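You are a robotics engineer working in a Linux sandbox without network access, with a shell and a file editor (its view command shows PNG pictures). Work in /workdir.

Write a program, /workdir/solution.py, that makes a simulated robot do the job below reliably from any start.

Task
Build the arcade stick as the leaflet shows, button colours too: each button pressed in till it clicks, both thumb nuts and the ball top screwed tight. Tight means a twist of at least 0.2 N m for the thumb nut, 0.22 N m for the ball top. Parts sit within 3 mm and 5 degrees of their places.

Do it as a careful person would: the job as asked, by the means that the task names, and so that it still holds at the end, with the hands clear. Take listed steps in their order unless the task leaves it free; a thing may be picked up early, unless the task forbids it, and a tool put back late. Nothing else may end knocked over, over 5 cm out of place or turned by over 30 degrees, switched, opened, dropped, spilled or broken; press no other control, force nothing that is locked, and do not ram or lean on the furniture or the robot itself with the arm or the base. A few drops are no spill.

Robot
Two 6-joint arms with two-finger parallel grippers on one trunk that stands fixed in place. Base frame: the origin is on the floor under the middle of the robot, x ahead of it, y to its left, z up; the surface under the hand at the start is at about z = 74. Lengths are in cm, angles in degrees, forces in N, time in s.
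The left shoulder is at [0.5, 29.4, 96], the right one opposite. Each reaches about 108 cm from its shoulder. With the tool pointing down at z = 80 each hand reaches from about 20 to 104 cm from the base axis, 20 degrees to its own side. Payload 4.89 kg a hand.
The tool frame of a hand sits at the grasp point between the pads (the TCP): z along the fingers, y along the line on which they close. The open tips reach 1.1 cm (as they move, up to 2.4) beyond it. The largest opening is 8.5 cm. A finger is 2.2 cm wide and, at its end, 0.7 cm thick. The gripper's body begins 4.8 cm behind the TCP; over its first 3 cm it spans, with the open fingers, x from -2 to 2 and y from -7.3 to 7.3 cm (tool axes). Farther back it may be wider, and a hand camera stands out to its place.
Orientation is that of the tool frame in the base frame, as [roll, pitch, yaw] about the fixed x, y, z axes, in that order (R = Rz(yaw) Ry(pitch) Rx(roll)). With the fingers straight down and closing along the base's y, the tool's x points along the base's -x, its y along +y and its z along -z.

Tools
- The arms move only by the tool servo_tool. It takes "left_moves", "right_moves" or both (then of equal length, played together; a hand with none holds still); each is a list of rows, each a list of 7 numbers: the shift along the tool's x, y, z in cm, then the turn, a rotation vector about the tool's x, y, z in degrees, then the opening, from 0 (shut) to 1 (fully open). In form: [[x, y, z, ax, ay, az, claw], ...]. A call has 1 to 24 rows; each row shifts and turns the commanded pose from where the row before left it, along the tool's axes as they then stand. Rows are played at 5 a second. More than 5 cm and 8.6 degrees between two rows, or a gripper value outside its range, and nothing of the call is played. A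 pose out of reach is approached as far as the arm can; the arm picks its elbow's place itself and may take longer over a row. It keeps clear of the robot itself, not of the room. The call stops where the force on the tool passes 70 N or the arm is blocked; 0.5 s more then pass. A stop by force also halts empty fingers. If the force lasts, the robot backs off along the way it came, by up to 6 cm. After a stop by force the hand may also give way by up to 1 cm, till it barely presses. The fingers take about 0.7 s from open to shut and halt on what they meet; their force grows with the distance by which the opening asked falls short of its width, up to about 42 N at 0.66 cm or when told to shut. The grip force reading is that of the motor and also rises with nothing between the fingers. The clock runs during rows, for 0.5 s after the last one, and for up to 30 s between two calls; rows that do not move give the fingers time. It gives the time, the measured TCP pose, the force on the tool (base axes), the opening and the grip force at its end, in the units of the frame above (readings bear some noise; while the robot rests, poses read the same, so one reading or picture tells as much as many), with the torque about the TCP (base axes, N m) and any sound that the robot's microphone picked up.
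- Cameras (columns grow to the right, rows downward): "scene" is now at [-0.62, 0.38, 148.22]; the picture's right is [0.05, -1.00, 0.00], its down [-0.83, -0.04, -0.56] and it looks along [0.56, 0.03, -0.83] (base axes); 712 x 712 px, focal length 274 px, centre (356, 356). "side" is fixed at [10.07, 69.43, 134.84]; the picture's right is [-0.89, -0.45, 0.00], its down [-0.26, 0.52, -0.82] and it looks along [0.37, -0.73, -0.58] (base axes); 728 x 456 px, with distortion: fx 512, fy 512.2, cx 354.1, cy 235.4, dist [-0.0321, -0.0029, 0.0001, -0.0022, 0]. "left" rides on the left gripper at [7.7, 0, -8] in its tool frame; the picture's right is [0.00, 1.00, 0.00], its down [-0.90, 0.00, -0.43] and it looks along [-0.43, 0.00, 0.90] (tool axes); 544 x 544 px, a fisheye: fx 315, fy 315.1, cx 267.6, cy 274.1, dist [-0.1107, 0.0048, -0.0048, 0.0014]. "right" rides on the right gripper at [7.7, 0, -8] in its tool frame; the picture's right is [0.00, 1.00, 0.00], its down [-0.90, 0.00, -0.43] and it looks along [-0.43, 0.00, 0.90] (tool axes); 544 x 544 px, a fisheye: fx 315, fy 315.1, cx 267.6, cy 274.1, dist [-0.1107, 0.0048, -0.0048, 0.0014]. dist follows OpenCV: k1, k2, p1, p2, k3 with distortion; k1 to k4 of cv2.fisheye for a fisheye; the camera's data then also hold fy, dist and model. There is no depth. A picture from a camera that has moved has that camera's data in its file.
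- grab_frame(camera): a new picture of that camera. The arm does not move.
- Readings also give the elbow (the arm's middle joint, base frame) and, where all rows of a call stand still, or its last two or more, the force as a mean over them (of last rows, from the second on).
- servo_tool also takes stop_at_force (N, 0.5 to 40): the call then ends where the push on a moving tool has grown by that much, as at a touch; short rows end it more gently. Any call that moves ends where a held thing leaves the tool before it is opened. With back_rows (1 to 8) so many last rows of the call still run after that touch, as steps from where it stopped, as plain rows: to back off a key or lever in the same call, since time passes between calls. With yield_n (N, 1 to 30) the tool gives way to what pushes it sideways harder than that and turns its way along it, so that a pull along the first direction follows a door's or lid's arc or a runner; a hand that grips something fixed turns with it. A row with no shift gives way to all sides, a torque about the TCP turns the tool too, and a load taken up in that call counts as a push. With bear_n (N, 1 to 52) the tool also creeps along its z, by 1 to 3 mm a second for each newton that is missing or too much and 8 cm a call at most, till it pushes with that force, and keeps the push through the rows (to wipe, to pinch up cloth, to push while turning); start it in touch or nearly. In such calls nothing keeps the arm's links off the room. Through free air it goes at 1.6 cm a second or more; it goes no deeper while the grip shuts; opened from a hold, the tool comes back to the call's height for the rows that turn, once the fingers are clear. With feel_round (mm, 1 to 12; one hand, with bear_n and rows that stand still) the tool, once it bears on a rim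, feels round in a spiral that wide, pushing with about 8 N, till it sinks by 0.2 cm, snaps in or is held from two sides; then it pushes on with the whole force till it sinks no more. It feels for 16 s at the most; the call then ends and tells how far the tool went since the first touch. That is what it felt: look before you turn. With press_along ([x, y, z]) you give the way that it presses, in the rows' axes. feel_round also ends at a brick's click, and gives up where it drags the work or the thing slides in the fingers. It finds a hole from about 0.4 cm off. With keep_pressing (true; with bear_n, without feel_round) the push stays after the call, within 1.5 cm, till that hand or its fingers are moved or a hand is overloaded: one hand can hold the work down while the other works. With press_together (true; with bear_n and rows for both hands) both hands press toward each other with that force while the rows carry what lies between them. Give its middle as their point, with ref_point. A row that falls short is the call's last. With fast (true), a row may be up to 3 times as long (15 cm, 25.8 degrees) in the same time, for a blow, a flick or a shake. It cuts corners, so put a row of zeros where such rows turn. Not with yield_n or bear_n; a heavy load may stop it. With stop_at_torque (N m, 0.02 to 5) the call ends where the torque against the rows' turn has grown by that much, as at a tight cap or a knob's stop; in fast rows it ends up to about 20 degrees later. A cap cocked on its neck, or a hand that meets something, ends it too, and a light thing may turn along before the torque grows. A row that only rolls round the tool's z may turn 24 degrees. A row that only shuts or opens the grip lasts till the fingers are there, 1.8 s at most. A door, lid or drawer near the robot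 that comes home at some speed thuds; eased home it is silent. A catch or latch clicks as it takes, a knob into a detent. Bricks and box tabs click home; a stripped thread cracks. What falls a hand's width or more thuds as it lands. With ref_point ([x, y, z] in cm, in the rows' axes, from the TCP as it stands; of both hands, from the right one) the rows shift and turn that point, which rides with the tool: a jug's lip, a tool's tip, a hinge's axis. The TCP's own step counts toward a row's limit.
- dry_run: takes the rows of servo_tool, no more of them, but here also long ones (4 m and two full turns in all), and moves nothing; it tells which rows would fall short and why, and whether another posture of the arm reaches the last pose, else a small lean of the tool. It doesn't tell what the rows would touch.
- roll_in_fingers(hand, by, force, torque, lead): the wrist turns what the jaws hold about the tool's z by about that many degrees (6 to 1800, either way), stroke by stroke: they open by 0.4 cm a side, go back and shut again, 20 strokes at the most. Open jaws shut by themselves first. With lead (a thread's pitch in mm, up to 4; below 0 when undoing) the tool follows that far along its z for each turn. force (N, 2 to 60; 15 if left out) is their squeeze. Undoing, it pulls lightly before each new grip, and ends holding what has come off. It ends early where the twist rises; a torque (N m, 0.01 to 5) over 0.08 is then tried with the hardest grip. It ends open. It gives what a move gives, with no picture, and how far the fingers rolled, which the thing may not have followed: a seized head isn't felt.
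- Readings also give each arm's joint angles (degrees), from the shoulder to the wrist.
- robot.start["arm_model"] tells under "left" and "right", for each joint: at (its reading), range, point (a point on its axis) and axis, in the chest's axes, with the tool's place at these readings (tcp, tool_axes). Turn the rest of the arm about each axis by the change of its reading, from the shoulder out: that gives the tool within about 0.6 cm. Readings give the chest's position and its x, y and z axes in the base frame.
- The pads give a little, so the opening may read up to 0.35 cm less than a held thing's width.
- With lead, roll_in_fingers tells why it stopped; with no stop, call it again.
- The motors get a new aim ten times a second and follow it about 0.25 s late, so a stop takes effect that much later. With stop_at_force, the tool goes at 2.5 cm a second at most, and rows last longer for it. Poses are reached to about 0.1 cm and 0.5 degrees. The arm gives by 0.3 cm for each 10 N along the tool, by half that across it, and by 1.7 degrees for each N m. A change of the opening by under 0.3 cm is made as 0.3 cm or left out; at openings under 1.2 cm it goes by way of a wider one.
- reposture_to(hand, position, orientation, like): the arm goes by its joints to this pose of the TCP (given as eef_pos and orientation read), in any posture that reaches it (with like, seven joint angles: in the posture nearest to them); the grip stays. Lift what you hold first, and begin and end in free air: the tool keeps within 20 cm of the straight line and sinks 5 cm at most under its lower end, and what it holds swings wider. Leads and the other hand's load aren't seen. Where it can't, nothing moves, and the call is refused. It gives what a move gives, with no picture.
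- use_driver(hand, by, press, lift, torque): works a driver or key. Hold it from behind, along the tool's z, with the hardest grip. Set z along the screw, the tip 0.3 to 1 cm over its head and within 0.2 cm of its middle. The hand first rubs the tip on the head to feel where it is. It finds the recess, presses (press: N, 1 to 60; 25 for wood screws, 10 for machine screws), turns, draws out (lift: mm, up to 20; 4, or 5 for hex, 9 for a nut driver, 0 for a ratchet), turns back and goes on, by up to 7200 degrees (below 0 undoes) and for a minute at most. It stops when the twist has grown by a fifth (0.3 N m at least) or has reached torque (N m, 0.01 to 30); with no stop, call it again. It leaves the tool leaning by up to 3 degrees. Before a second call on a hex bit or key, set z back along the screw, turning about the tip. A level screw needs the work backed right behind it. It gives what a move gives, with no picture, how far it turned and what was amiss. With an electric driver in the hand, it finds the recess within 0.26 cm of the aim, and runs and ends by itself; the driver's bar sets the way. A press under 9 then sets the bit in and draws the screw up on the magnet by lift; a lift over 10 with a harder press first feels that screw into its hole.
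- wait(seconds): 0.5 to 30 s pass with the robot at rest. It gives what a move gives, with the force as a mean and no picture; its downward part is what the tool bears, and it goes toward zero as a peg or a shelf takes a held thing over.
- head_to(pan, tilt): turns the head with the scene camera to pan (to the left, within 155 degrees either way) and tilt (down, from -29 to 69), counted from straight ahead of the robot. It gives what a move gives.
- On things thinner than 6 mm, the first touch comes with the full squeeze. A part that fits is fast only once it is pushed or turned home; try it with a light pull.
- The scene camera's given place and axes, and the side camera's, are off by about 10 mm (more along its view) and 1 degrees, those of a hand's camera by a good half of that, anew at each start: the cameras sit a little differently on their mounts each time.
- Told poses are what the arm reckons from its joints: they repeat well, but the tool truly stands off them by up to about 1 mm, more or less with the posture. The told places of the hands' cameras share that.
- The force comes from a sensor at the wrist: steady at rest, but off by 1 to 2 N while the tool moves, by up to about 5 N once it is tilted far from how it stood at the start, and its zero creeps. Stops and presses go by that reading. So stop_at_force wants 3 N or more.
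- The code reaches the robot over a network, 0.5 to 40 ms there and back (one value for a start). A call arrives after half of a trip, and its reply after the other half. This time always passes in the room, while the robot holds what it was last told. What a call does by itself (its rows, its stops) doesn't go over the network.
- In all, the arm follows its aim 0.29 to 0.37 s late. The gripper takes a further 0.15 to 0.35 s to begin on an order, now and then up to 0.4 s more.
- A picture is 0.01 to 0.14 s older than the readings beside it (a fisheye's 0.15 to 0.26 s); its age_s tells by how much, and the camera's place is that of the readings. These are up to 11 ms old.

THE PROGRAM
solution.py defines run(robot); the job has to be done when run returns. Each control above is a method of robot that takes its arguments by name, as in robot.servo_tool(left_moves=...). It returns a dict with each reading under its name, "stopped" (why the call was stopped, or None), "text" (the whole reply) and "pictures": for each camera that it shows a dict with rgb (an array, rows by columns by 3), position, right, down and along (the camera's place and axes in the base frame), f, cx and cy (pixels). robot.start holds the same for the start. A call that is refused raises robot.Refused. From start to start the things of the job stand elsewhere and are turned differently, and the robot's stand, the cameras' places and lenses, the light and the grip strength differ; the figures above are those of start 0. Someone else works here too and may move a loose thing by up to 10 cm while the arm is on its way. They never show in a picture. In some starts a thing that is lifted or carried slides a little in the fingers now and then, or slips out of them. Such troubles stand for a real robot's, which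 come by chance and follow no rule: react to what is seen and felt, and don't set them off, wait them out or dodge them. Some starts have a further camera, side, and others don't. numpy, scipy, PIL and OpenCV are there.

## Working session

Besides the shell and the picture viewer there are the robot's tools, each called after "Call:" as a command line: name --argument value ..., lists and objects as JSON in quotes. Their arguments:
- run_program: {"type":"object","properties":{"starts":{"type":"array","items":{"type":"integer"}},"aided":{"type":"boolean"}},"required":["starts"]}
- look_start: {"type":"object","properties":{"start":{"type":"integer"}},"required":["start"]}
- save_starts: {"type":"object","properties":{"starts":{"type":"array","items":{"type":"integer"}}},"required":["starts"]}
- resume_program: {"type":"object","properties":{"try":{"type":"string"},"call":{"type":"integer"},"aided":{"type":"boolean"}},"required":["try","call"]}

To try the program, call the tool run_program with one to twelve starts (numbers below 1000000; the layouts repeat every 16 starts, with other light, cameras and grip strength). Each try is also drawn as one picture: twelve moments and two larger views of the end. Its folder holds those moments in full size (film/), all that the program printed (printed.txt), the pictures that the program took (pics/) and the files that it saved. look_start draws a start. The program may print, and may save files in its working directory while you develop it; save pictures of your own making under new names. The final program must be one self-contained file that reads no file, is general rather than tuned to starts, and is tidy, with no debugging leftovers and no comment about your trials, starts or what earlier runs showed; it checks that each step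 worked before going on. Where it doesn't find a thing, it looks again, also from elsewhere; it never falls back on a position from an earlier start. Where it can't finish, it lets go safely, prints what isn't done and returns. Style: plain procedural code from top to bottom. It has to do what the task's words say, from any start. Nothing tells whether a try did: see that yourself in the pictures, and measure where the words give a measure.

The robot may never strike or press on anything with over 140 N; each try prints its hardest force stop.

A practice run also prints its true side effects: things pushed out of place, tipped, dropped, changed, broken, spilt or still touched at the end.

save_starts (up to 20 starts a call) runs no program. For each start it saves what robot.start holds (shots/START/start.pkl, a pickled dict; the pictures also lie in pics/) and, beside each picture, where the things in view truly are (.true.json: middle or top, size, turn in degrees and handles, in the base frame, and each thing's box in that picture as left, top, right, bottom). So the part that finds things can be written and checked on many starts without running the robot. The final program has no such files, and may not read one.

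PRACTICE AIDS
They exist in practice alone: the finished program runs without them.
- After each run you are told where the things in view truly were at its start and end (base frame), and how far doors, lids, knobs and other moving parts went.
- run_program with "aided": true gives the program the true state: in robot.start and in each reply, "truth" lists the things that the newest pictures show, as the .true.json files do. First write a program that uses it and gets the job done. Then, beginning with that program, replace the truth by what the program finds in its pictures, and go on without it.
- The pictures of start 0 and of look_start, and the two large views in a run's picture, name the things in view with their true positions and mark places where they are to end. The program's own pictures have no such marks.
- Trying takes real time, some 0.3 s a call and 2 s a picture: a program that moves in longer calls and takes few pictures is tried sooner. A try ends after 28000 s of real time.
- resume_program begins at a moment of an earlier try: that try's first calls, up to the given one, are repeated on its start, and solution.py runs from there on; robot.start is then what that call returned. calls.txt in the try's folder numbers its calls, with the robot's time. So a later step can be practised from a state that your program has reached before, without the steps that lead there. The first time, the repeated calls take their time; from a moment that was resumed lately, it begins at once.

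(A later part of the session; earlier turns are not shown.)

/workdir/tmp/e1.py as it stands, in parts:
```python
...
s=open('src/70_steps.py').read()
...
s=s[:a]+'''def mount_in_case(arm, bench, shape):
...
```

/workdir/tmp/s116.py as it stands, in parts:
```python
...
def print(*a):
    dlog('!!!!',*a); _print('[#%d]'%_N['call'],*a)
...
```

View /workdir/tmp/a.png

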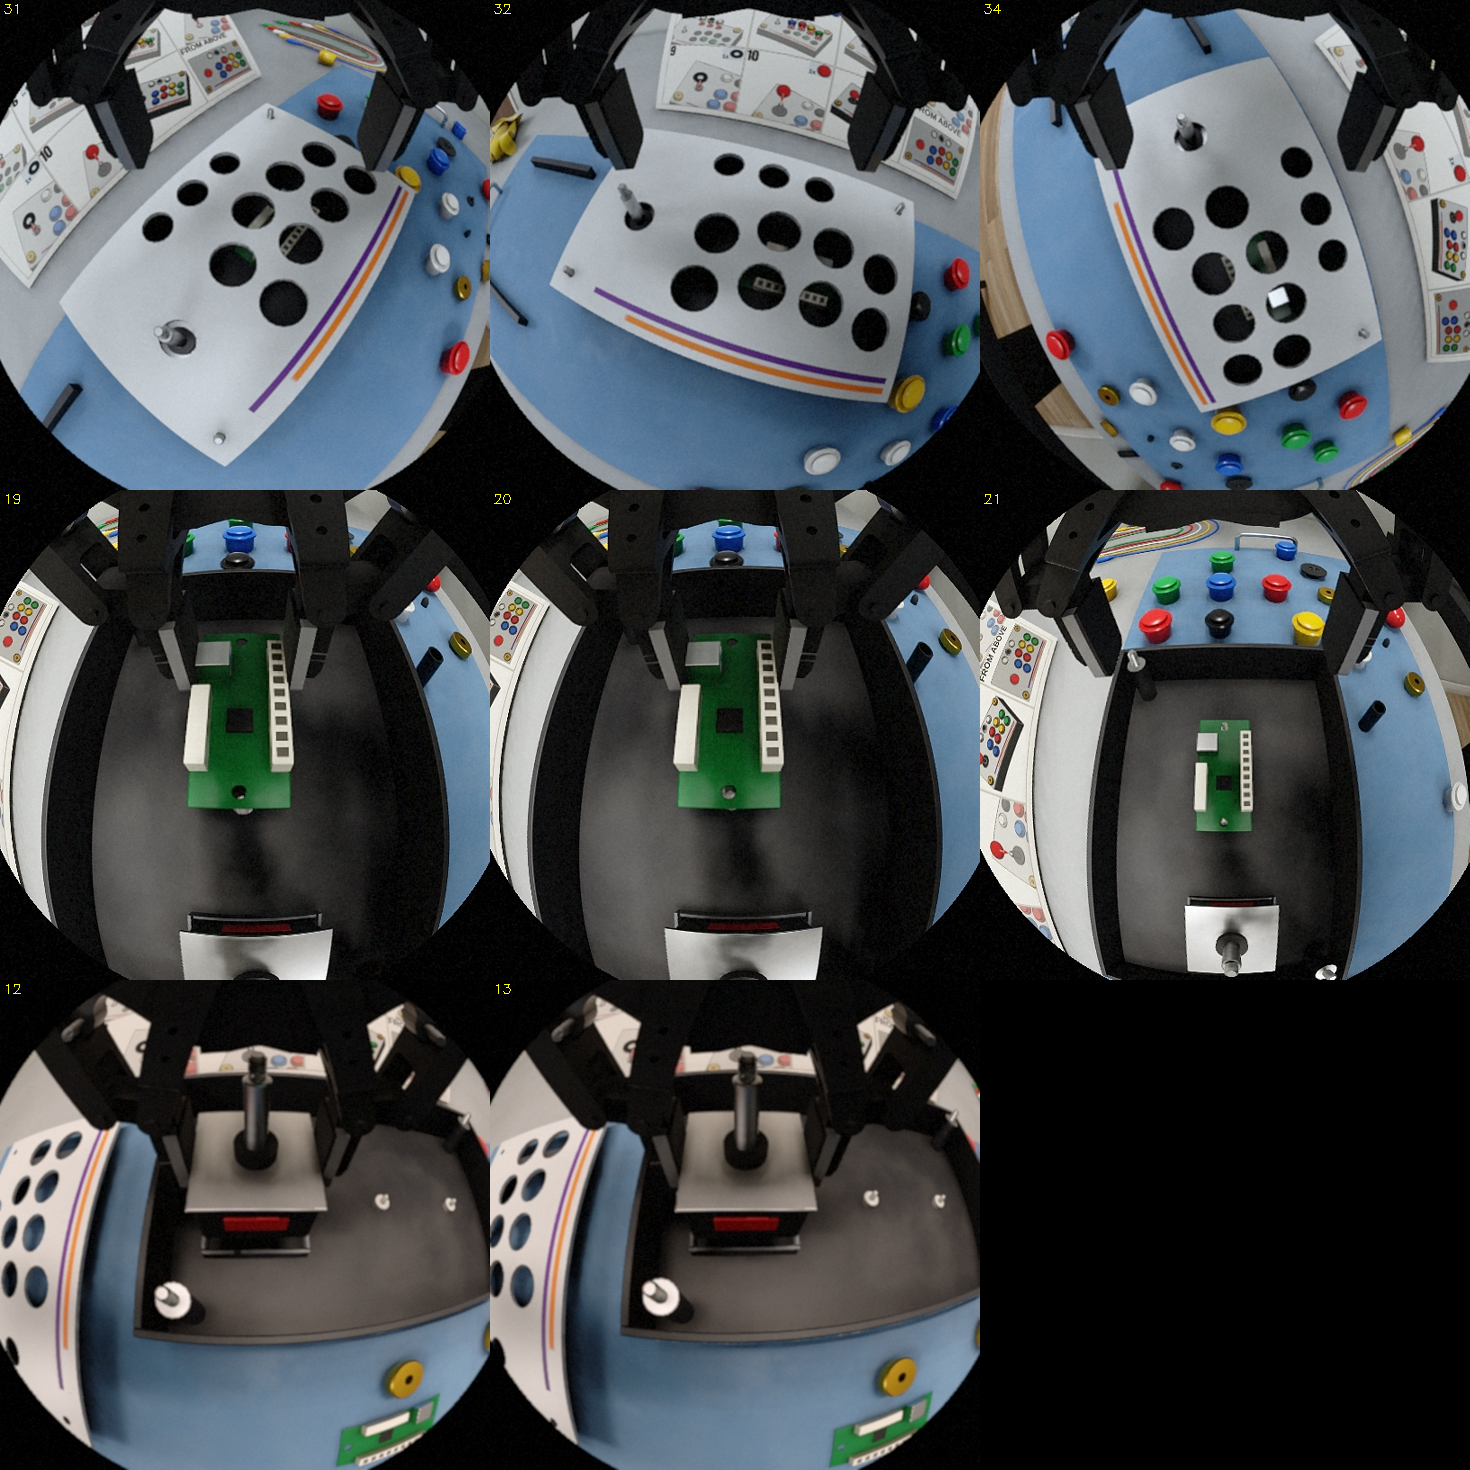

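```bash
cd /workdir; cat > tmp/sc.py <<'EOF'
import re,glob,numpy as np
M=[]
def vec(s): return np.array([float(x) for x in s.split(',')])
rows=[]
for f in sorted(glob.glob('runs/01[4-8]_*/log.txt')+glob.glob('runs/026_*/log.txt')):
    L=open(f).read().split('\n')
    base=None; out=[]; step=None
    for l in L:
        m=re.search(r'= calibrate .* mount \[(.*?)\]',l)
        if m: M.append(vec(m.group(1)))
        m=re.search(r'= find_flat <find_in_view case \[(.*?)\] rv\[(.*?)\] sup ([0-9.]+)',l)
        if m: base=vec(m.group(1)); yaw=vec(m.group(2))[2]; s0=m.group(3)
        m=re.search(r'= fit_flat <see_case case \[(.*?)\] rv\[(.*?)\] sup ([0-9.]+)',l)
        if m: d=vec(m.group(1))-base; out.append('(%.2f %.2f %.1f|%s)'%(d[0],d[1],vec(m.group(2))[2]-yaw,m.group(3)[1:]))
        m=re.search(r'= fit_flat <mount_in_case (\w+) \w+ \[(.*?)\] rv\[(.*?)\] sup ([0-9.]+)',l)
        if m: d=vec(m.group(2))-base-([-.5,7.5,0] if m.group(1)=='lever' else [0,-4,0]); out.append('%s[%.2f %.2f]'%(m.group(1)[0].upper(),d[0],d[1]))
        if 'feel_round' in l and 'mount_in_case' in l: out.append('FEEL')
        if 'STEP take_over' in l: break
    if base is not None: rows.append('%s %s %s'%(f[5:-8].replace('start',''),s0,' '.join(out[:10]).replace('0.','.')))
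print('\n'.join(rows[-34:]))
M=np.array(M); print(len(M),M.std(0).round(2),np.abs(M).max(0))
EOF
python3 tmp/sc.py
```

```text
017_102 0.93 (.00 .02 .0|.70) (.01 .01 .1|.89) (.04 .02 .1|.74) L[.06 -.00] (.00 .08 .1|.74) (.02 .07 .1|.68) (-.01 .02 .1|.79) E[.01 .02] (.00 -.01 .0|.69) (-.03 .02 .1|.77)
017_103 0.87 
017_104 0.91 (.08 .05 .0|.82) (.08 .04 -.1|.88) (.06 .04 .0|.80) L[.16 .05] (.06 .02 .1|.79) (.06 .05 .1|.75) (.07 -.01 .1|.68) E[.09 -.01] (.04 .03 .1|.78)
017_105 0.97 
017_106 0.99 
017_107 0.91 (.07 -.01 -.1|.89) (.09 -.02 -.1|.89) (.09 .00 -.1|.91) L[.07 .00] (.01 .02 .0|.76) (.04 .04 .0|.74) (-.01 .01 .0|.83) E[.03 .01] (-.03 .01 -.1|.74) (-.06 .00 .1|.45)
017_96 0.91 (.02 .05 .1|.79) (.01 .05 .0|.91) (.02 .05 .0|.81) L[.04 .07] (.01 .03 .0|.67) (.01 .05 .1|.68) (-.01 .03 .0|.75) E[.02 .06] (-.04 .00 .0|.78)
017_97 0.84 (.11 .06 -.1|.80) (.14 .08 -.1|.79) (.12 .07 -.1|.86) L[.13 .05] (.05 .13 .0|.78) (.02 .15 .0|.77) (.04 .09 .0|.84) E[.03 .08] (.04 .06 -.1|.78) (.02 .03 .0|.74)
017_98 0.88 
017_99 0.90 (.07 .03 .0|.92) (.07 .02 -.1|.89) (.05 .03 .0|.94) L[.08 .00] (.03 .06 -.1|.79) (.02 .26 .0|.75) FEEL (.05 .03 .0|.75) E[.09 .02] (-.01 -.02 -.1|.72)
018_108 0.94 (.06 .04 .0|.91) (.07 .05 -.1|.90) (.03 .03 .1|.95) L[.09 -.02] (.03 .12 .0|.77) (.02 .08 .1|.77) (-.01 .03 .1|.79) E[.02 .02] (.02 .01 .0|.76)
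018_109 0.85 (.03 .01 .1|.93) (.03 .02 .0|.85) (.04 .02 .1|.85) L[.11 .01] (.03 .06 .1|.77) (.03 .02 .1|.71) (.03 .01 .1|.75) E[.06 -.01] (-.01 .02 .0|.70)
018_110 0.91 (.01 .00 -.1|.85) (-.01 .00 -.2|.86) FEEL (-.02 .00 .0|.95) L[.02 -.07] (.02 .01 .1|.82) (.01 -.04 .1|.75) (.00 -.04 .1|.80) E[.01 -.07] (-.04 .01 .1|.71)
018_111 0.97 (.05 .01 -.1|.87) (.04 .03 .0|.87) (.02 .02 .0|.81) L[.08 -.02] (.02 -.01 .1|.77) (.01 .00 .1|.79) (.07 -.01 .0|.66) E[.04 -.01] (.01 -.02 .0|.71)
018_112 0.91 (.03 .03 .1|.88) (.04 .04 .1|.87) (.00 .05 .1|.93) L[.12 .00] (.12 .07 .1|.76) (.11 -.02 .1|.71) (.12 .02 .1|.79) E[.10 .01] (.06 .02 .1|.72)
018_113 0.94 (-.02 -.02 .1|.84) (-.06 -.02 -.1|.84) (-.07 .00 .0|.83) L[.07 -.05] (.05 .04 .0|.81) (.05 .07 .0|.80) (.07 -.02 .0|.84) E[.03 .01] (.02 .01 .0|.73)
018_114 0.84 (-.02 .03 .1|.93) (.02 .04 -.1|.89) (.01 .01 .0|.84) L[.09 -.01] (.03 .07 .0|.83) (.04 .06 .1|.78) (.01 .03 .1|.81) E[-.02 .05] (-.03 -.01 .1|.79)
018_115 0.93 (.10 .05 .1|.84) (.09 .04 .0|.65) (.07 .04 .1|.74) L[.11 .00] (.04 .05 .1|.79) (.04 -.02 .0|.76) (.02 .03 .1|.76) E[.00 -.06] (.04 .03 .0|.68)
018_116 0.83 (-.06 .02 -.1|.89) (-.05 .02 .0|.91) (-.04 .03 -.1|.90) L[.05 -.03] (-.01 .04 .0|.74) (-.01 .35 .0|.70) FEEL (-.01 .00 .0|.77) E[.00 .02] (-.06 .01 .0|.76)
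018_117 0.88 (.01 .02 .0|.88) (.04 .03 .0|.85) (.01 .04 .0|.86) L[.09 .04] (-.01 .09 .0|.79) (.03 .25 .0|.74) FEEL (.01 .02 .1|.81) E[-.03 -.06] (-.02 .03 .1|.77)
018_118 0.92 (.03 -.01 -.1|.79) (.05 .00 .0|.66) (.05 .03 .0|.76) L[.15 .01]
018_119 0.83 (.00 -.02 .0|.89) (.02 .00 .0|.75) (.01 -.01 .0|.83) L[.09 -.04] (.08 -.06 .0|.76) (-.02 -.03 .0|.76) (.07 -.04 .0|.80) E[.01 -.05] (.02 .00 .0|.73)
026_120 0.93 (.06 -.01 .1|.93) (.06 -.03 -.1|.92) (.05 -.01 .1|.88) L[.12 -.01] (.06 -.08 .1|.85) (.08 -.05 .2|.77) (.09 -.06 .1|.80) E[.07 -.06] (.05 -.02 .1|.79)
026_121 0.94 (.08 .05 -.2|.67) (.10 .07 -.1|.71) FEEL (.06 .07 .1|.79) L[.14 .05] (.01 .07 .1|.77) (.02 .08 .1|.76) (.08 .02 .1|.70) E[.04 -.01] (.04 .03 .1|.73)
026_122 0.93 (.01 -.01 .0|.80) (.00 -.02 .0|.81) (.01 -.01 .0|.81) L[.11 .00] (.00 -.07 .1|.78) (-.06 -.06 .1|.78) (.06 -.07 .0|.66) E[.04 .01] (-.01 -.01 .0|.73)
026_123 0.96 (.10 .07 .0|.86) (.11 .06 .0|.81) (.11 .07 .0|.82) L[.06 .07] (-.02 .09 -.1|.74) (-.01 .06 -.1|.72) (-.03 .05 .0|.78) E[.05 .03] (-.06 .01 .0|.71)
026_124 0.84 (.05 .04 -.1|.70) (.05 .08 -.1|.70) FEEL (.06 .07 .0|.78) L[.12 .09] (.02 -.02 .0|.70) (.01 .03 .0|.68) (.02 .10 .0|.79) E[.00 .00] (-.01 .07 .0|.67)
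026_125 0.87 (.06 .16 -.2|.68) (.06 .14 -.2|.73) (.06 .14 -.1|.78) L[.10 .12] (.02 .15 -.2|.78) (.02 .13 -.2|.78) (.03 .12 -.1|.80) E[.07 .18] (.04 .13 -.2|.79)
026_126 0.91 (-.07 -.05 -.7|.64) (-.10 -.06 -1.0|.41) (-.05 .00 -.7|.71) (-.03 .00 -.3|.86) FEEL (.01 .02 -.1|.91) L[.13 .03] (.03 .03 .0|.74) (.07 .01 .0|.74) (.05 .01 .0|.74)
026_127 0.88 (-.03 .01 .0|.84) (-.03 .02 -.1|.85) FEEL (-.10 .09 .5|.86) L[-.02 .07] (-.03 .06 .6|.79) (-.04 .03 .6|.78) (-.03 .02 .6|.66) E[.03 .03] (-.08 .07 .5|.72)
026_128 0.99 (-.01 .01 -.1|.72) (.00 .03 -.1|.80) (-.01 .05 .0|.79) L[.12 .03] (.08 .27 .0|.57) (.07 .35 .0|.60) FEEL (.07 .38 .0|.77) E[.07 .02] (.07 .37 .0|.58)
026_129 0.82 (.06 .04 -.1|.70) (.07 .04 .0|.74) (.07 .03 .0|.77) L[.08 -.02] (.02 .07 -.1|.74) (.00 .12 -.1|.75) (.00 .01 -.1|.81) E[-.03 .01] (-.04 .03 -.1|.70)
026_130 0.90 (.07 .02 -.1|.91) (.04 -.01 -.1|.88) (.09 .03 -.1|.94) L[.13 .03] (.05 -.05 .1|.76) (.04 -.03 .1|.74) (.07 -.07 .0|.58) E[.07 -.09] (.02 .02 .1|.68)
026_131 0.88 (-.01 .02 -.1|.81) (-.01 .00 -.1|.78) (-.01 .00 -.1|.87) L[.04 .01] (-.03 .01 -.1|.83) (.00 .06 .0|.80) (.01 -.02 .0|.80) E[-.02 -.01] (.00 .00 .0|.72)
60 [0.38 0.33 0.52 0.36 0.35 0.4 ] [0.77 0.71 1.61 0.99 0.91 0.96]
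```

```bash
cd /workdir; wc -l src/*.py; cat mk.sh; cat src/10_base.py src/20_motion.py
```

```text
  121 src/10_base.py
  165 src/20_motion.py
  216 src/30_camera.py
   89 src/35_flat.py
   47 src/40_blobs.py
  140 src/45_round.py
  254 src/50_bench.py
  224 src/60_handle.py
  262 src/70_steps.py
   49 src/90_run.py
   94 src/dev_hooks.py
 1661 total
#!/bin/sh
# usage: mk.sh [extra.py]  -> lib.py (no hooks) and solution.py (with hooks)
cat src/[1-8]*.py > lib.py
if [ -n "$1" ]; then cat lib.py $1 src/dev_hooks.py > solution.py; else cat src/[1-9]*.py src/dev_hooks.py > solution.py; fi
python3 -m py_compile solution.py
"""Builds the arcade stick of the leaflet. Lengths are in cm, angles in degrees, forces in N."""
from itertools import product
from types import SimpleNamespace

import cv2
import numpy as np
from scipy.optimize import least_squares
from scipy.spatial.transform import Rotation

# ---------------------------------------------------------------- the robot

UP = np.array([0.0, 0.0, 1.0])
DOWN = np.diag([-1.0, 1.0, -1.0])             # tool frame with the fingers straight down
CAMERA_PLACE = np.array([7.7, 0.0, -8.0])     # hand camera, in the tool frame
CAMERA_LOOK = np.array([-0.432, 0.0, 0.902])
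FULL_GAP = 8.5
GIVE = 0.04                                   # how far a pressing hand stays short of its aim, per N
TABLE_HEIGHT = 74.0
HIGH = 30.0                                   # a TCP this far over the tray clears the leaflet too
CRUISE = 12.0                                 # one this far over it clears the kit

# ---------------------------------------------------------------- the kit
# Panel and case share one frame: x to the right, y to the back, z = 0 on the upper face or rim.

TRAY_THICKNESS = 0.6
TRAY_HANDLES = [(x, y) for x in (-38.8, 38.8) for y in np.arange(-10.4, -1.7, 0.7)]
PANEL_THICKNESS = 0.4
PANEL_ON_RAILS = 2.2                          # its upper face over the tray, as delivered
CASE_HEIGHT = 4.7
CASE_HALF = (12.5, 8.0)
LEVER_PLACE = (-7.5, -0.5)
BOARD_PLACE = (4.0, 0.0)
STUDS = [(-10.8, -6.3), (10.8, 6.3)]
PANEL_WEB = (0.1, -1.25)                      # solid panel near its middle
BUTTONS = [("white", (-3.0, 5.7)), ("black", (0.5, 5.7)), ("white", (4.0, 5.7)),
           ("blue", (-1.8, 0.0)), ("red", (2.0, 1.4)), ("yellow", (5.8, 1.4)), ("green", (9.6, 0.6)),
           ("blue", (-1.8, -3.9)), ("red", (2.0, -2.5)), ("yellow", (5.8, -2.5)), ("green", (9.6, -3.3))]
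BUTTON_TOP = 0.79
HOLE_RADIUS = {"white": 1.2, "black": 1.2, "blue": 1.5, "red": 1.5, "yellow": 1.5, "green": 1.5}


# ---------------------------------------------------------------- geometry

def rotation(vector):
    return Rotation.from_rotvec(vector, degrees=True).as_matrix()


def rotation_vector(matrix):
    return Rotation.from_matrix(matrix).as_rotvec(degrees=True)


def spin(yaw):
    return rotation([0, 0, yaw])


def unit(v):
    return v / (np.linalg.norm(v, axis=-1, keepdims=True) + 1e-12)


def wrap(angle, period=360):
    return (angle + period / 2) % period - period / 2


def heading(v):
    return np.degrees(np.arctan2(v[1], v[0]))


def angle_between(a, b):
    return np.degrees(np.arccos(np.clip(unit(a) @ unit(b), -1, 1)))


def swing(a, b):
    """The shortest rotation that takes direction a to direction b, as a rotation vector."""
    axis = np.cross(a, b)
    if np.linalg.norm(axis) < 1e-9:
        axis = np.cross(a, [0.6, 0.8, 0.0])
    return unit(axis) * angle_between(a, b)


def pose(pos, rot):
    return SimpleNamespace(pos=np.array(pos, float), rot=np.array(rot, float))


def point_of(frame, x, y, z=0.0):
    return frame.pos + frame.rot @ [x, y, z]


def seen_from(frame, points):
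    return (points - frame.pos) @ frame.rot


def level_distance(a, b):
    return np.linalg.norm(np.asarray(a)[..., :2] - np.asarray(b)[..., :2], axis=-1)


def tilt_of(frame):
    return angle_between(frame.rot[:, 2], UP)


def level_pose(frame, z):
    return pose([frame.pos[0], frame.pos[1], z], spin(heading(frame.rot[:, 0])))


def compose(a, b):
    return pose(a.pos + a.rot @ b.pos, a.rot @ b.rot)


def inverse(a):
    return pose(-a.rot.T @ a.pos, a.rot.T)


def tool_rotation(yaw, pitch=0.0):
    """Fingers down at this yaw; a positive pitch swings the hand's camera side upward."""
    return spin(yaw) @ rotation([0, pitch, 0]) @ DOWN


def tip_reach(gap):
    """How far the finger tips stand beyond the TCP."""
    return float(np.interp(gap, [1.7, 3.45, 5.13, 6.84, 8.5], [2.42, 2.33, 2.08, 1.7, 1.1]))


# ---------------------------------------------------------------- moving an arm

def require(condition, trouble):
    """Ends the present try at a step if something is amiss."""
    if not condition:
        raise RuntimeError(trouble)


def new_arm(robot, side):
    """aim is the commanded pose, held the part in the fingers, hint where the present step's part was left
    or lost, mount the error of the camera's told place, and popped whether a button was heard to come loose."""
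    joint = robot.start["arm_model"][side]["point"][0]
    arm = SimpleNamespace(robot=robot, side=side, base=np.array(joint[:2]), reply=robot.start,
                          claw=1.0, held=None, hint=None, popped=False, mount=np.zeros(6),
                          tray=TABLE_HEIGHT + TRAY_THICKNESS)
    arm.aim = tool_pose(arm)
    return arm


def reading(arm, name):
    return arm.reply[f"{arm.side}_{name}"]


def tool_pose(arm):
    rot = Rotation.from_euler("xyz", reading(arm, "orientation"), degrees=True).as_matrix()
    return pose(reading(arm, "eef_pos"), rot)


def natural_yaw(arm, pos):
    """The yaw at which the last joint is in the middle of its range."""
    away = pos[:2] - arm.base
    offset = np.degrees(np.arcsin(min(1.0, 13.3 / np.linalg.norm(away))))
    return heading(away) + (offset if arm.side == "left" else -offset)


def yaw_and_lean(arm, tool):
    lean = swing(-UP, tool.rot[:, 2])
    yaw = heading(-(rotation(-lean) @ tool.rot)[:, 0])
    middle = natural_yaw(arm, tool.pos)
    return middle + wrap(yaw - middle), lean


def path(arm, start, end, step=4.8, turn_step=8.4):
    """Poses along a straight way, a row apart; the wrist turns the way that keeps it in range."""
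    (yaw0, lean0), (yaw1, lean1) = yaw_and_lean(arm, start), yaw_and_lean(arm, end)
    turn = abs(yaw1 - yaw0) + np.linalg.norm(lean1 - lean0)
    count = max(1, int(np.ceil(max(np.linalg.norm(end.pos - start.pos) / step, turn / turn_step))))
    return [pose(start.pos + s * (end.pos - start.pos),
                 rotation(lean0 + s * (lean1 - lean0)) @ tool_rotation(yaw0 + s * (yaw1 - yaw0)))
            for s in np.arange(1, count + 1) / count]


def rows_for(start, poses, claw):
    rows = []
    for target in poses:
        step = compose(inverse(start), target)
        rows.append([*step.pos.tolist(), *rotation_vector(step.rot).tolist(), float(claw)])
        start = target
    return rows


def reaches(arm, *corners):
    """Whether the arm can go through these poses, one after the other."""
    poses = [arm.aim]
    for corner in corners:
        poses += path(arm, poses[-1], corner, 30, 60)
    rows = rows_for(arm.aim, poses[1:], arm.claw)
    return "every row is in reach" in arm.robot.dry_run(**{f"{arm.side}_moves": rows})["text"]


def play(arm, poses, **options):
    """Leads the tool through the poses. Returns False if it was stopped on the way."""
    for first in range(0, len(poses), 24):
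        part = poses[first:first + 24]
        rows = rows_for(arm.aim, part, arm.claw)
        arm.reply = arm.robot.servo_tool(**{f"{arm.side}_moves": rows}, **options)
        arm.popped |= "pop" in arm.reply["text"].partition("heard")[2].split("\n")[0]
        if arm.reply["stopped"]:
            now = tool_pose(arm)
            nearest = min([arm.aim] + part, key=lambda p: np.linalg.norm(rotation_vector(p.rot.T @ now.rot)))
            arm.aim = pose(now.pos, nearest.rot)
            return False
        arm.aim = part[-1]
    return True


def move(arm, *targets, gap=None, step=4.8):
    """Moves through free air and comes to rest; the last bit is slow, which makes it exact."""
    if gap is not None:
        arm.claw = gap / FULL_GAP
    for corners in (targets, targets[-1:]):
        poses, start = [], arm.aim
        for corner in corners:
            *way, end = path(arm, start, corner, step)
            back = (way[-1] if way else start).pos - end.pos
            if np.linalg.norm(back) > 0.6:
                way.append(pose(end.pos + 0.3 * unit(back), end.rot))
            poses += way + [end]
            start = end
        arrived = play(arm, poses + [end])
        now = tool_pose(arm)
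        drift = rotation_vector(now.rot @ arm.aim.rot.T)
        arm.aim = pose(now.pos, rotation(drift * (0.4 if np.linalg.norm(drift) < 1 else 1)) @ arm.aim.rot)
        check_grip(arm)
        require(arrived, "the hand was stopped on its way")
        if np.linalg.norm(now.pos - end.pos) < 0.3 and np.linalg.norm(drift) < 1:
            return
    require(np.linalg.norm(now.pos - end.pos) < 0.6 and np.linalg.norm(drift) < 2, "the hand did not get to its place")


def note_let_go(arm):
    if arm.held:
        arm.hint, arm.held = compose(tool_pose(arm), arm.held).pos, None


def check_grip(arm):
    held = arm.held
    if held and reading(arm, "finger_gap") < held.width - 0.5:
        note_let_go(arm)
        require(False, f"the {held.shape.name} slipped out of the fingers")


def at_height(tool, z):
    return pose([tool.pos[0], tool.pos[1], z], tool.rot)


def travel(arm, target, height, **options):
    """Goes up to this height at least, across, and down to the target."""
    height = max(height, target.pos[2])
    corners = [at_height(arm.aim, height)] if arm.aim.pos[2] < height - 0.3 else []
    corners += [at_height(target, height)] if target.pos[2] < height - 0.3 else []
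    move(arm, *corners, target, **options)


def feel_down(arm, z, force=4, step=0.25):
    """Goes slowly down to z or to a touch, and returns the height of the TCP."""
    play(arm, path(arm, arm.aim, at_height(arm.aim, z), step), stop_at_force=force)
    check_grip(arm)
    return tool_pose(arm).pos[2]


def press(arm, force, rows=3, **options):
    """Pushes down with this force and returns the height of the TCP."""
    play(arm, [arm.aim] * rows, bear_n=force, press_along=(-UP @ arm.aim.rot).tolist(), **options)
    now = tool_pose(arm)
    arm.aim = pose(now.pos - GIVE * abs(reading(arm, "contact_force")[2]) * UP, arm.aim.rot)
    check_grip(arm)
    return now.pos[2]


def set_gap(arm, gap):
    arm.claw = gap / FULL_GAP
    play(arm, [arm.aim])
    return reading(arm, "finger_gap")


def touch_height(arm, spot, margin):
    """Feels with the shut finger tips how high the surface near this spot is."""
    tool = pose(spot + tip_reach(0) * UP, arm.aim.rot)
    move(arm, at_height(tool, max(arm.aim.pos[2], tool.pos[2] + margin)), gap=0)
    set_gap(arm, 0)
    move(arm, at_height(tool, tool.pos[2] + margin))
    return feel_down(arm, tool.pos[2] - min(margin, 1.2), 3, 0.2) - tip_reach(0)
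```

```bash
cd /workdir; cat src/30_camera.py src/35_flat.py src/40_blobs.py
```

```text
# ---------------------------------------------------------------- pictures

def mounted(view, mount):
    """The view with the camera's told place corrected for how it sits on its mount."""
    corrected = SimpleNamespace(**vars(view))
    corrected.pos = view.told.pos + view.told.rot @ mount[:3]
    corrected.rot = view.told.rot @ rotation(mount[3:])
    return corrected


def look(arm):
    picture = arm.robot.grab_frame(camera=arm.side)["pictures"][arm.side]
    told = pose(picture["position"], np.transpose([picture["right"], picture["down"], picture["along"]]))
    view = SimpleNamespace(rgb=np.asarray(picture["rgb"], np.uint8), told=told, dist=picture["dist"],
                           focal=np.array([picture["f"], picture["fy"]]),
                           centre=np.array([picture["cx"], picture["cy"]]),
                           tool=tool_pose(arm), gap=reading(arm, "finger_gap"))
    return mounted(view, arm.mount)


def viewpoint(target, distance, yaw, pitch=0.0):
    """The tool pose that puts the target in the middle of the hand's picture."""
    rot = tool_rotation(yaw, pitch)
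    return pose(target - rot @ (CAMERA_LOOK * distance + CAMERA_PLACE), rot)


def lens(view, theta):
    k, t = view.dist, theta * theta
    return 1 + t * (k[0] + t * (k[1] + t * (k[2] + t * k[3])))


def project(view, points):
    q = (points - view.pos) @ view.rot
    radius = np.hypot(q[..., 0], q[..., 1]) + 1e-9
    theta = np.minimum(np.arctan2(radius, q[..., 2]), 1.3)
    return view.centre + view.focal * q[..., :2] * (theta * lens(view, theta) / radius)[..., None]


def rays(view, pixels):
    q = (np.asarray(pixels, float) - view.centre) / view.focal
    theta = bent = np.linalg.norm(q, axis=-1)
    for _ in range(10):
        theta = bent / lens(view, theta)
    return np.concatenate([unit(q) * np.sin(theta)[..., None], np.cos(theta)[..., None]], -1) @ view.rot.T


def on_level(view, pixels, z):
    direction = rays(view, pixels)
    return view.pos + direction * ((z - view.pos[2]) / np.minimum(direction[..., 2], -0.05))[..., None]


def in_picture(view, pixels):
    size = np.array(view.rgb.shape[1::-1])
    inside = np.all((pixels > 4) & (pixels < size - 5), axis=-1)
    return inside & (np.linalg.norm((pixels - view.centre) / view.focal, axis=-1) < 0.87)


def sample(image, pixels):
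    pixels = pixels.astype(np.float32)
    return cv2.remap(image, pixels[..., 0], pixels[..., 1], cv2.INTER_LINEAR)


def level_grid(centre, half, cell):
    """Points on a level square; rows run along y, columns along x."""
    steps = np.arange(-int(half / cell), int(half / cell) + 1) * cell
    return np.stack(np.meshgrid(steps, steps, [0.0]), -1)[:, :, 0] + centre


# ---------------------------------------------------------------- finding things by their edges
# An outline is a list of edge points; each row holds the point, the direction in which one
# leaves the face there, the edge's tangent, and whether the face is brighter (1) or darker (-1)
# than what lies beyond, or either (0).

def outline_rows(points, outward, polarity):
    return np.column_stack([points, outward, np.cross(UP, outward), np.full(len(points), polarity)])


def circle(x, y, z, radius, polarity, hole=False):
    a = np.linspace(0, 2 * np.pi, int(14 + 18 * radius), endpoint=False)
    radial = np.column_stack([np.cos(a), np.sin(a), 0 * a])
    return outline_rows([x, y, z] + radius * radial, -radial if hole else radial, polarity)


def rectangle(x, y, z, half_x, half_y, polarity, spacing=0.3):
    sides = []
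    for outward, distance, length in [((1, 0), half_x, half_y), ((-1, 0), half_x, half_y),
                                      ((0, 1), half_y, half_x), ((0, -1), half_y, half_x)]:
        outward = np.array([*outward, 0.0])
        along = np.linspace(0.15 - length, length - 0.15, int(2 * length / spacing) + 1)[:, None]
        points = [x, y, z] + distance * outward + along * np.cross(UP, outward)
        sides.append(outline_rows(points, np.tile(outward, (len(points), 1)), polarity))
    return np.vstack(sides)


def projected_edges(view, edges, frame):
    """The edge points in the picture, their outward normals there, and which of them are in sight."""
    points = edges[:, :3] @ frame.rot.T + frame.pos
    pixels = project(view, points)
    normals = unit(project(view, points + 0.01 * edges[:, 6:9] @ frame.rot.T) - pixels)[:, ::-1] * [1, -1]
    outward = project(view, points + 0.01 * edges[:, 3:6] @ frame.rot.T) - pixels
    normals *= np.where((outward * normals).sum(1) < 0, -1, 1)[:, None]
    return pixels, normals, in_picture(view, pixels) & ~behind_hand(view, points)


def edge_field(image):
    """Edge direction at each pixel as a complex number of twice its angle; weak edges count less."""
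    image = cv2.GaussianBlur(image.astype(np.float32), (0, 0), 0.8)
    gx, gy = (cv2.Sobel(image, cv2.CV_32F, *order, scale=1 / 8) for order in ((1, 0), (0, 1)))
    weight = 1 / ((gx ** 2 + gy ** 2).sum(2) + 40)
    real, imaginary = (cv2.GaussianBlur(f.sum(2) * weight, (0, 0), 0.8) for f in (gx ** 2 - gy ** 2, 2 * gx * gy))
    return real + 1j * imaginary


def edge_offsets(view, pixels, normals, polarity, reach):
    """For each pixel, how far along its normal the best step in colour lies, and how high it is."""
    steps = np.arange(-reach - 1.5, reach + 1.6, 0.5)
    line, image = pixels[:, None] + steps[:, None] * normals[:, None], view.rgb.astype(np.float32)
    profile = np.mean([sample(image, line + normals[:, None, ::-1] * [aside, -aside]) for aside in (-1, 0, 1)], 0)

    def rise(values):
        change = values[:, :-4] - values[:, 4:]
        return np.where(polarity[:, None] == 0, np.sqrt((change ** 2).mean(2)), polarity[:, None] * change.mean(2))

    height = rise(profile)
    score = height if reach > 2 else rise((profile / 255) ** 2.2)     # blur is even only in linear light
    best = score[:, 1:-1].argmax(1) + 1
    rows = np.arange(len(best))
    before, peak, after = score[rows, best - 1], score[rows, best], score[rows, best + 1]
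    fine = np.clip(0.5 * (before - after) / np.minimum(before - 2 * peak + after, -1e-9), -1, 1)
    return steps[best + 2] + 0.5 * fine, np.where(peak >= np.maximum(before, after), height[rows, best], 0)


def nudged(frame, change):
    return pose(frame.pos + change[:3], rotation(change[3:]) @ frame.rot)


def fit_edges(views, edges_of, start, spread, reaches, contrast=8):
    """Refines a pose till its edges lie on those of the pictures. spread tells how far each of
    x, y, z and the three turns may be off. The result's support is the share of edges found."""
    change, stiffness = np.zeros(6), 1 / np.maximum(np.array(spread, float), 1e-3) ** 2
    for reach in reaches:
        frame, matches = nudged(start, change), []
        for view in views:
            edges = edges_of(view, frame)
            pixels, normals, seen = projected_edges(view, edges, frame)
            if seen.any():
                offset, height = edge_offsets(view, pixels[seen], normals[seen], edges[seen, 9], reach)
                goal = (pixels[seen] * normals[seen]).sum(1) + offset
                matches.append((view, edges[seen, :3], normals[seen], goal, height > contrast))
        if not matches:
            return SimpleNamespace(pos=start.pos, rot=start.rot, support=0.0, count=0)

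        def misses(trial):
            f = nudged(start, trial)
            return np.concatenate([(project(v, p @ f.rot.T + f.pos) * n).sum(1) - g for v, p, n, g, _ in matches])

        found = np.concatenate([m[4] for m in matches])
        miss = misses(change)
        slopes = np.column_stack([(misses(change + 0.01 * e) - miss) / 0.01 for e in np.eye(6)])
        step, scale = np.zeros(6), max(0.4, reach / 4)
        for _ in range(6):
            weighted = slopes.T * (found / (1 + ((miss + slopes @ step) / scale) ** 2) / (3 * scale) ** 2)
            step = -np.linalg.solve(weighted @ slopes + np.diag(stiffness), weighted @ miss + stiffness * change)
        change = change + step
    frame = nudged(start, change)
    good = found & (np.abs(misses(change)) < 1.0)
    return SimpleNamespace(pos=frame.pos, rot=frame.rot, support=good.mean(), count=int(good.sum()))


def match_outline(view, outline, plane, reach, turns, cell, barred=None):
    """Searches the plane of a pose for a flat outline, but not at the places for which barred holds.
    Returns the best poses, the best first."""
    margin = int(np.linalg.norm(outline[:, :2], axis=1).max() / cell) + 1
    grid = level_grid(np.zeros(3), reach + margin * cell, cell) @ plane.rot.T + plane.pos
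    pixels = project(view, grid)
    field = edge_field(sample(view.rgb, pixels)) * in_picture(view, pixels)
    if barred:
        field[barred(grid)] = 0
    found = []
    for turn in turns:
        points, normals = outline[:, :3] @ spin(turn).T, outline[:, 3:6] @ spin(turn).T
        cells = tuple((np.round(points[:, 1::-1] / cell).astype(int) + margin).T)
        kernel = np.zeros((2 * margin + 1, 2 * margin + 1), complex)
        np.add.at(kernel, cells, (normals[:, :2] @ [1, 1j]) ** 2)
        score = sum(cv2.matchTemplate(np.float32(part(field)), np.float32(part(kernel)), cv2.TM_CCORR)
                    for part in (np.real, np.imag))
        _, best, _, (column, row) = cv2.minMaxLoc(score)
        found.append((best, pose(grid[row + margin, column + margin], plane.rot @ spin(turn))))
    poses = []
    for _, new in sorted(found, key=lambda f: -f[0]):
        if all(np.linalg.norm(new.pos - p.pos) > 1.5 or angle_between(new.rot[:, 0], p.rot[:, 0]) > 20 for p in poses):
            poses.append(new)
    return poses[:5]


def hand_boxes(gap):
    """The hand as boxes in the tool frame, each given by two opposite corners."""
    tip, half = tip_reach(gap), gap / 2
    boxes = []
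    for s in (1, -1):
        boxes += [((-1.12, s * half, tip - 2.0), (1.12, s * (half + 0.75), tip)),
                  ((-1.12, s * half, tip - 3.8), (1.12, s * (half + 1.4), tip - 2.0)),
                  ((-1.9, s * max(half - 0.1, 0), tip - 5.6), (1.9, s * (half + 3.2), tip - 3.8)),
                  ((-2.0, s * min(half, 1.0 + half / 2), -6.0), (2.0, s * 7.3, tip - 5.6))]
    return np.array(boxes + [((-2.0, -7.3, -7.8), (2.0, 7.3, -4.8))])


def behind_hand(view, points):
    """Which of the points the hand hides from its own camera."""
    eye = (view.pos - view.tool.pos) @ view.tool.rot
    sight = (points - view.pos) @ view.tool.rot
    ends = (hand_boxes(view.gap)[:, :, None] - eye) / np.where(np.abs(sight) < 1e-6, 1e-6, sight)
    enter, leave = ends.min(1).max(2), ends.max(1).min(2)
    return ((enter < leave + 0.012) & (enter > 0) & (enter < 1)).any(0)


# ---------------------------------------------------------------- flat parts
# A flat part is searched for by the edges at one level of its outline. Its frame lies on its
# upper face, height over what it rests on. Where a wall faces the camera, the edge shows as a
# double line and is left out, unless wall tells how far down that wall the clear edge lies.
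# A fit needs a support of least.

def flat_part(name, outlines, height, least, level=0.0, wall=None):
    outline = np.vstack(outlines)
    return SimpleNamespace(name=name, outline=outline, height=height, least=least, level=level, wall=wall,
                           size=np.abs(outline[:, :2]).max(0))


PANEL = flat_part("top panel", [rectangle(0, 0, 0, *CASE_HALF, 1, 0.5), circle(*LEVER_PLACE, 0, 1.2, 1, True)]
                  + [circle(*stud, 0, 0.35, 1, True) for stud in STUDS]
                  + [circle(*place, 0, HOLE_RADIUS[colour], 1, True) for colour, place in BUTTONS], PANEL_ON_RAILS, 0.7)
CASE = flat_part("case", [rectangle(0, 0, 0, 12.48, 7.99, -1, 0.5), rectangle(*LEVER_PLACE, -3.05, 2.8, 2.8, 1)]
                 + [circle(*stud, 0, 0.69, 1) for stud in STUDS]
                 + [circle(BOARD_PLACE[0] + x, 0, -3.4, 0.48, 1) for x in (-3.4, 3.4)], CASE_HEIGHT, 0.6)
LEVER = flat_part("lever unit", [rectangle(0, 0, 0, 2.625, 2.625, 0, 0.2)], 3.1, 0.8, wall=0.2)
BOARD = flat_part("encoder board", [np.array([row for row in rectangle(0, 0, 0, 4.0, 1.8, 0, 0.2) if abs(row[0]) > 2.9]),
                                    circle(-3.4, 0, 0, 0.28, 0, True), circle(3.4, 0, 0, 0.28, 0, True),
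                                    rectangle(-0.7, 0, 0.1, 0.5, 0.5, 0, 0.1), rectangle(1.85, 1.11, 1.0, 0.65, 0.69, 0, 0.15),
                                    rectangle(0, -1.44, 0.8, 2.73, 0.36, 1, 0.2), rectangle(-1.15, 1.44, 0.8, 1.57, 0.36, 1, 0.2)],
                  0.16, 0.77, level=0.8)


def flat_edges(shape, covered=()):
    """A function that gives the part's visible edges for a view and a pose. covered lists the
    (place, radius) of what stands on it."""
    outline = shape.outline
    for place, radius in covered:
        outline = outline[level_distance(outline[:, :2], place) > radius]

    def edges_of(view, frame):
        walled = (unit(seen_from(frame, view.pos) - outline[:, :3]) * outline[:, 3:6]).sum(1) > 0.05
        if shape.wall is None:
            return outline[~walled]
        return outline - np.outer(walled, shape.wall * np.eye(10)[2])

    return edges_of


def fit_flat(views, shape, start, spread, reaches=(6, 4, 3, 2, 2), covered=()):
    return fit_edges(views, flat_edges(shape, covered), start, spread, reaches)


def find_flat(views, shape, near, reach, turns=range(0, 360, 4), covered=(), barred=None):
    """The pose of the part in about the plane of the pose near and within reach of it, or None."""
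    edges, lift = shape.outline[np.abs(shape.outline[:, 2] - shape.level) < 0.25], pose(shape.level * UP, np.eye(3))
    guesses = match_outline(views[0], edges, compose(near, lift), reach, turns, 0.12 + shape.size[0] / 100, barred)
    spread = [0.6, 0.6, 0.03, 0.1, 0.1, 3] if shape is CASE else [0.6, 0.6, 0.6, 2, 2, 3]
    fits = [fit_flat(views, shape, compose(guess, inverse(lift)), spread, (8, 6, 4, 3, 2, 2), covered) for guess in guesses]
    return max((fit for fit in fits if fit.support > shape.least and fit.count > 70),
               key=lambda fit: fit.support, default=None)


def calibrate(arm, panel):
    """Learns how the camera sits on the hand, from views of the panel and a touch on it.
    Returns the panel's pose."""
    yaw = natural_yaw(arm, panel.pos) / 2
    stations = [pose(panel.pos + 9.5 * UP, tool_rotation(yaw + turn)) for turn in (-70, 0, 70)]
    slanting = [viewpoint(panel.pos, 20, yaw + turn, 27) for turn in (50, 80, 110, 140)]
    stations += [station for station in slanting if reaches(arm, station)][:1] + [viewpoint(panel.pos, 21, yaw, -15)]
    points, sights = PANEL.outline[::4, :3], []
    for station in stations:
        move(arm, station, gap=FULL_GAP)
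        view = look(arm)
        fit = find_flat([view], PANEL, level_pose(panel, panel.pos[2]), 2.5, range(-6, 7, 2))
        if fit:
            sights.append((view, project(view, points @ fit.rot.T + fit.pos)))
    require(len(sights) >= 4, "the top panel is not where it was seen")

    def misses(x, touched):
        placed = nudged(panel, x[6:])
        return np.concatenate([(project(mounted(view, x[:6]), points @ placed.rot.T + placed.pos) - pixels)
                               [in_picture(view, pixels)].ravel() for view, pixels in sights]
                              + [x[:6], np.full(50, 0 if touched is None else 20 * (placed.pos[2] - touched))])

    result = least_squares(misses, np.r_[arm.mount, np.zeros(6)], loss="soft_l1", args=(None,))
    spot = point_of(nudged(panel, result.x[6:]), *PANEL_WEB)
    move(arm, pose(spot + 8 * UP, tool_rotation(yaw)), gap=0)
    touched = touch_height(arm, spot, 1.8)
    move(arm, at_height(arm.aim, spot[2] + 9.5))
    result = least_squares(misses, result.x, loss="soft_l1", args=(touched,))
    require(abs(touched - spot[2]) < 1.1 and np.median(np.abs(result.fun)) < 1, "the views of the panel disagree")
    arm.mount = result.x[:6]
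    return nudged(panel, result.x[6:])


# ---------------------------------------------------------------- patches of colour

def tints(rgb):
    """For each colour, how strongly each pixel shows it, and from what strength on that counts."""
    r, g, b = np.moveaxis(np.log(rgb.astype(np.float32) + 8), -1, 0)
    return {"red": (np.maximum(r - np.maximum(g, b), 0.1), 0.35),
            "yellow": (np.maximum(np.minimum(r, g) - b, 0.1), 0.2),
            "green": (np.maximum(g - np.maximum(r, b), 0.0), 0.12),
            "blue": (np.maximum(b - g, 0.0), 0.15),
            "white": (np.minimum(np.minimum(r, g), b), 0.14),
            "grey": (np.minimum(r - b, -0.1), 0.3),
            "black": (-np.maximum(np.maximum(r, g), b), 0.55)}


def standing_out(strength, length):
    """What is left of the strength when all that runs on for this many cells is taken off."""
    ground = []
    for angle in range(0, 180, 15):
        line = np.zeros((2 * (length // 2) + 1,) * 2, np.uint8)
        end = np.round(spin(angle)[:2, 0] * (length // 2)).astype(int)
        cv2.line(line, tuple((length // 2 - end).tolist()), tuple((length // 2 + end).tolist()), 1)
        ground.append(cv2.morphologyEx(strength, cv2.MORPH_OPEN, line))
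    return strength - np.max(ground, 0)


def find_blobs(view, centre, half, cell=0.15):
    grid = level_grid(centre, half, cell)
    pixels = project(view, grid)
    image = cv2.GaussianBlur(sample(view.rgb, pixels), (0, 0), 0.9)
    coarse = grid[::4, ::4]
    hidden = behind_hand(view, coarse.reshape(-1, 3)).reshape(coarse.shape[:2])
    hidden = cv2.dilate(cv2.resize(hidden.astype(np.uint8), grid.shape[1::-1]), np.ones((7, 7)))
    seen = in_picture(view, pixels) & (hidden == 0)
    blobs = []
    for colour, (strength, least) in tints(image).items():
        strength = standing_out(strength, int(8 / cell))
        mask = cv2.morphologyEx(((strength > least) & seen).astype(np.uint8), cv2.MORPH_CLOSE, np.ones((3, 3)))
        cv2.drawContours(mask, cv2.findContours(mask, cv2.RETR_EXTERNAL, cv2.CHAIN_APPROX_SIMPLE)[0], -1, 1, -1)
        depth = cv2.distanceTransform(np.pad(mask, 1), cv2.DIST_L2, 5)[1:-1, 1:-1] * cell
        depth = cv2.GaussianBlur(depth, (0, 0), 0.7) + 0.06
        while depth.max() > (0.45 if colour == "black" else 0.8):
            _, radius, _, (column, row) = cv2.minMaxLoc(depth)
            cv2.circle(depth, (column, row), int((radius + 1.0) / cell), 0, -1)
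            blobs.append(SimpleNamespace(colour=colour, pos=grid[row, column], radius=radius))
    return blobs
```

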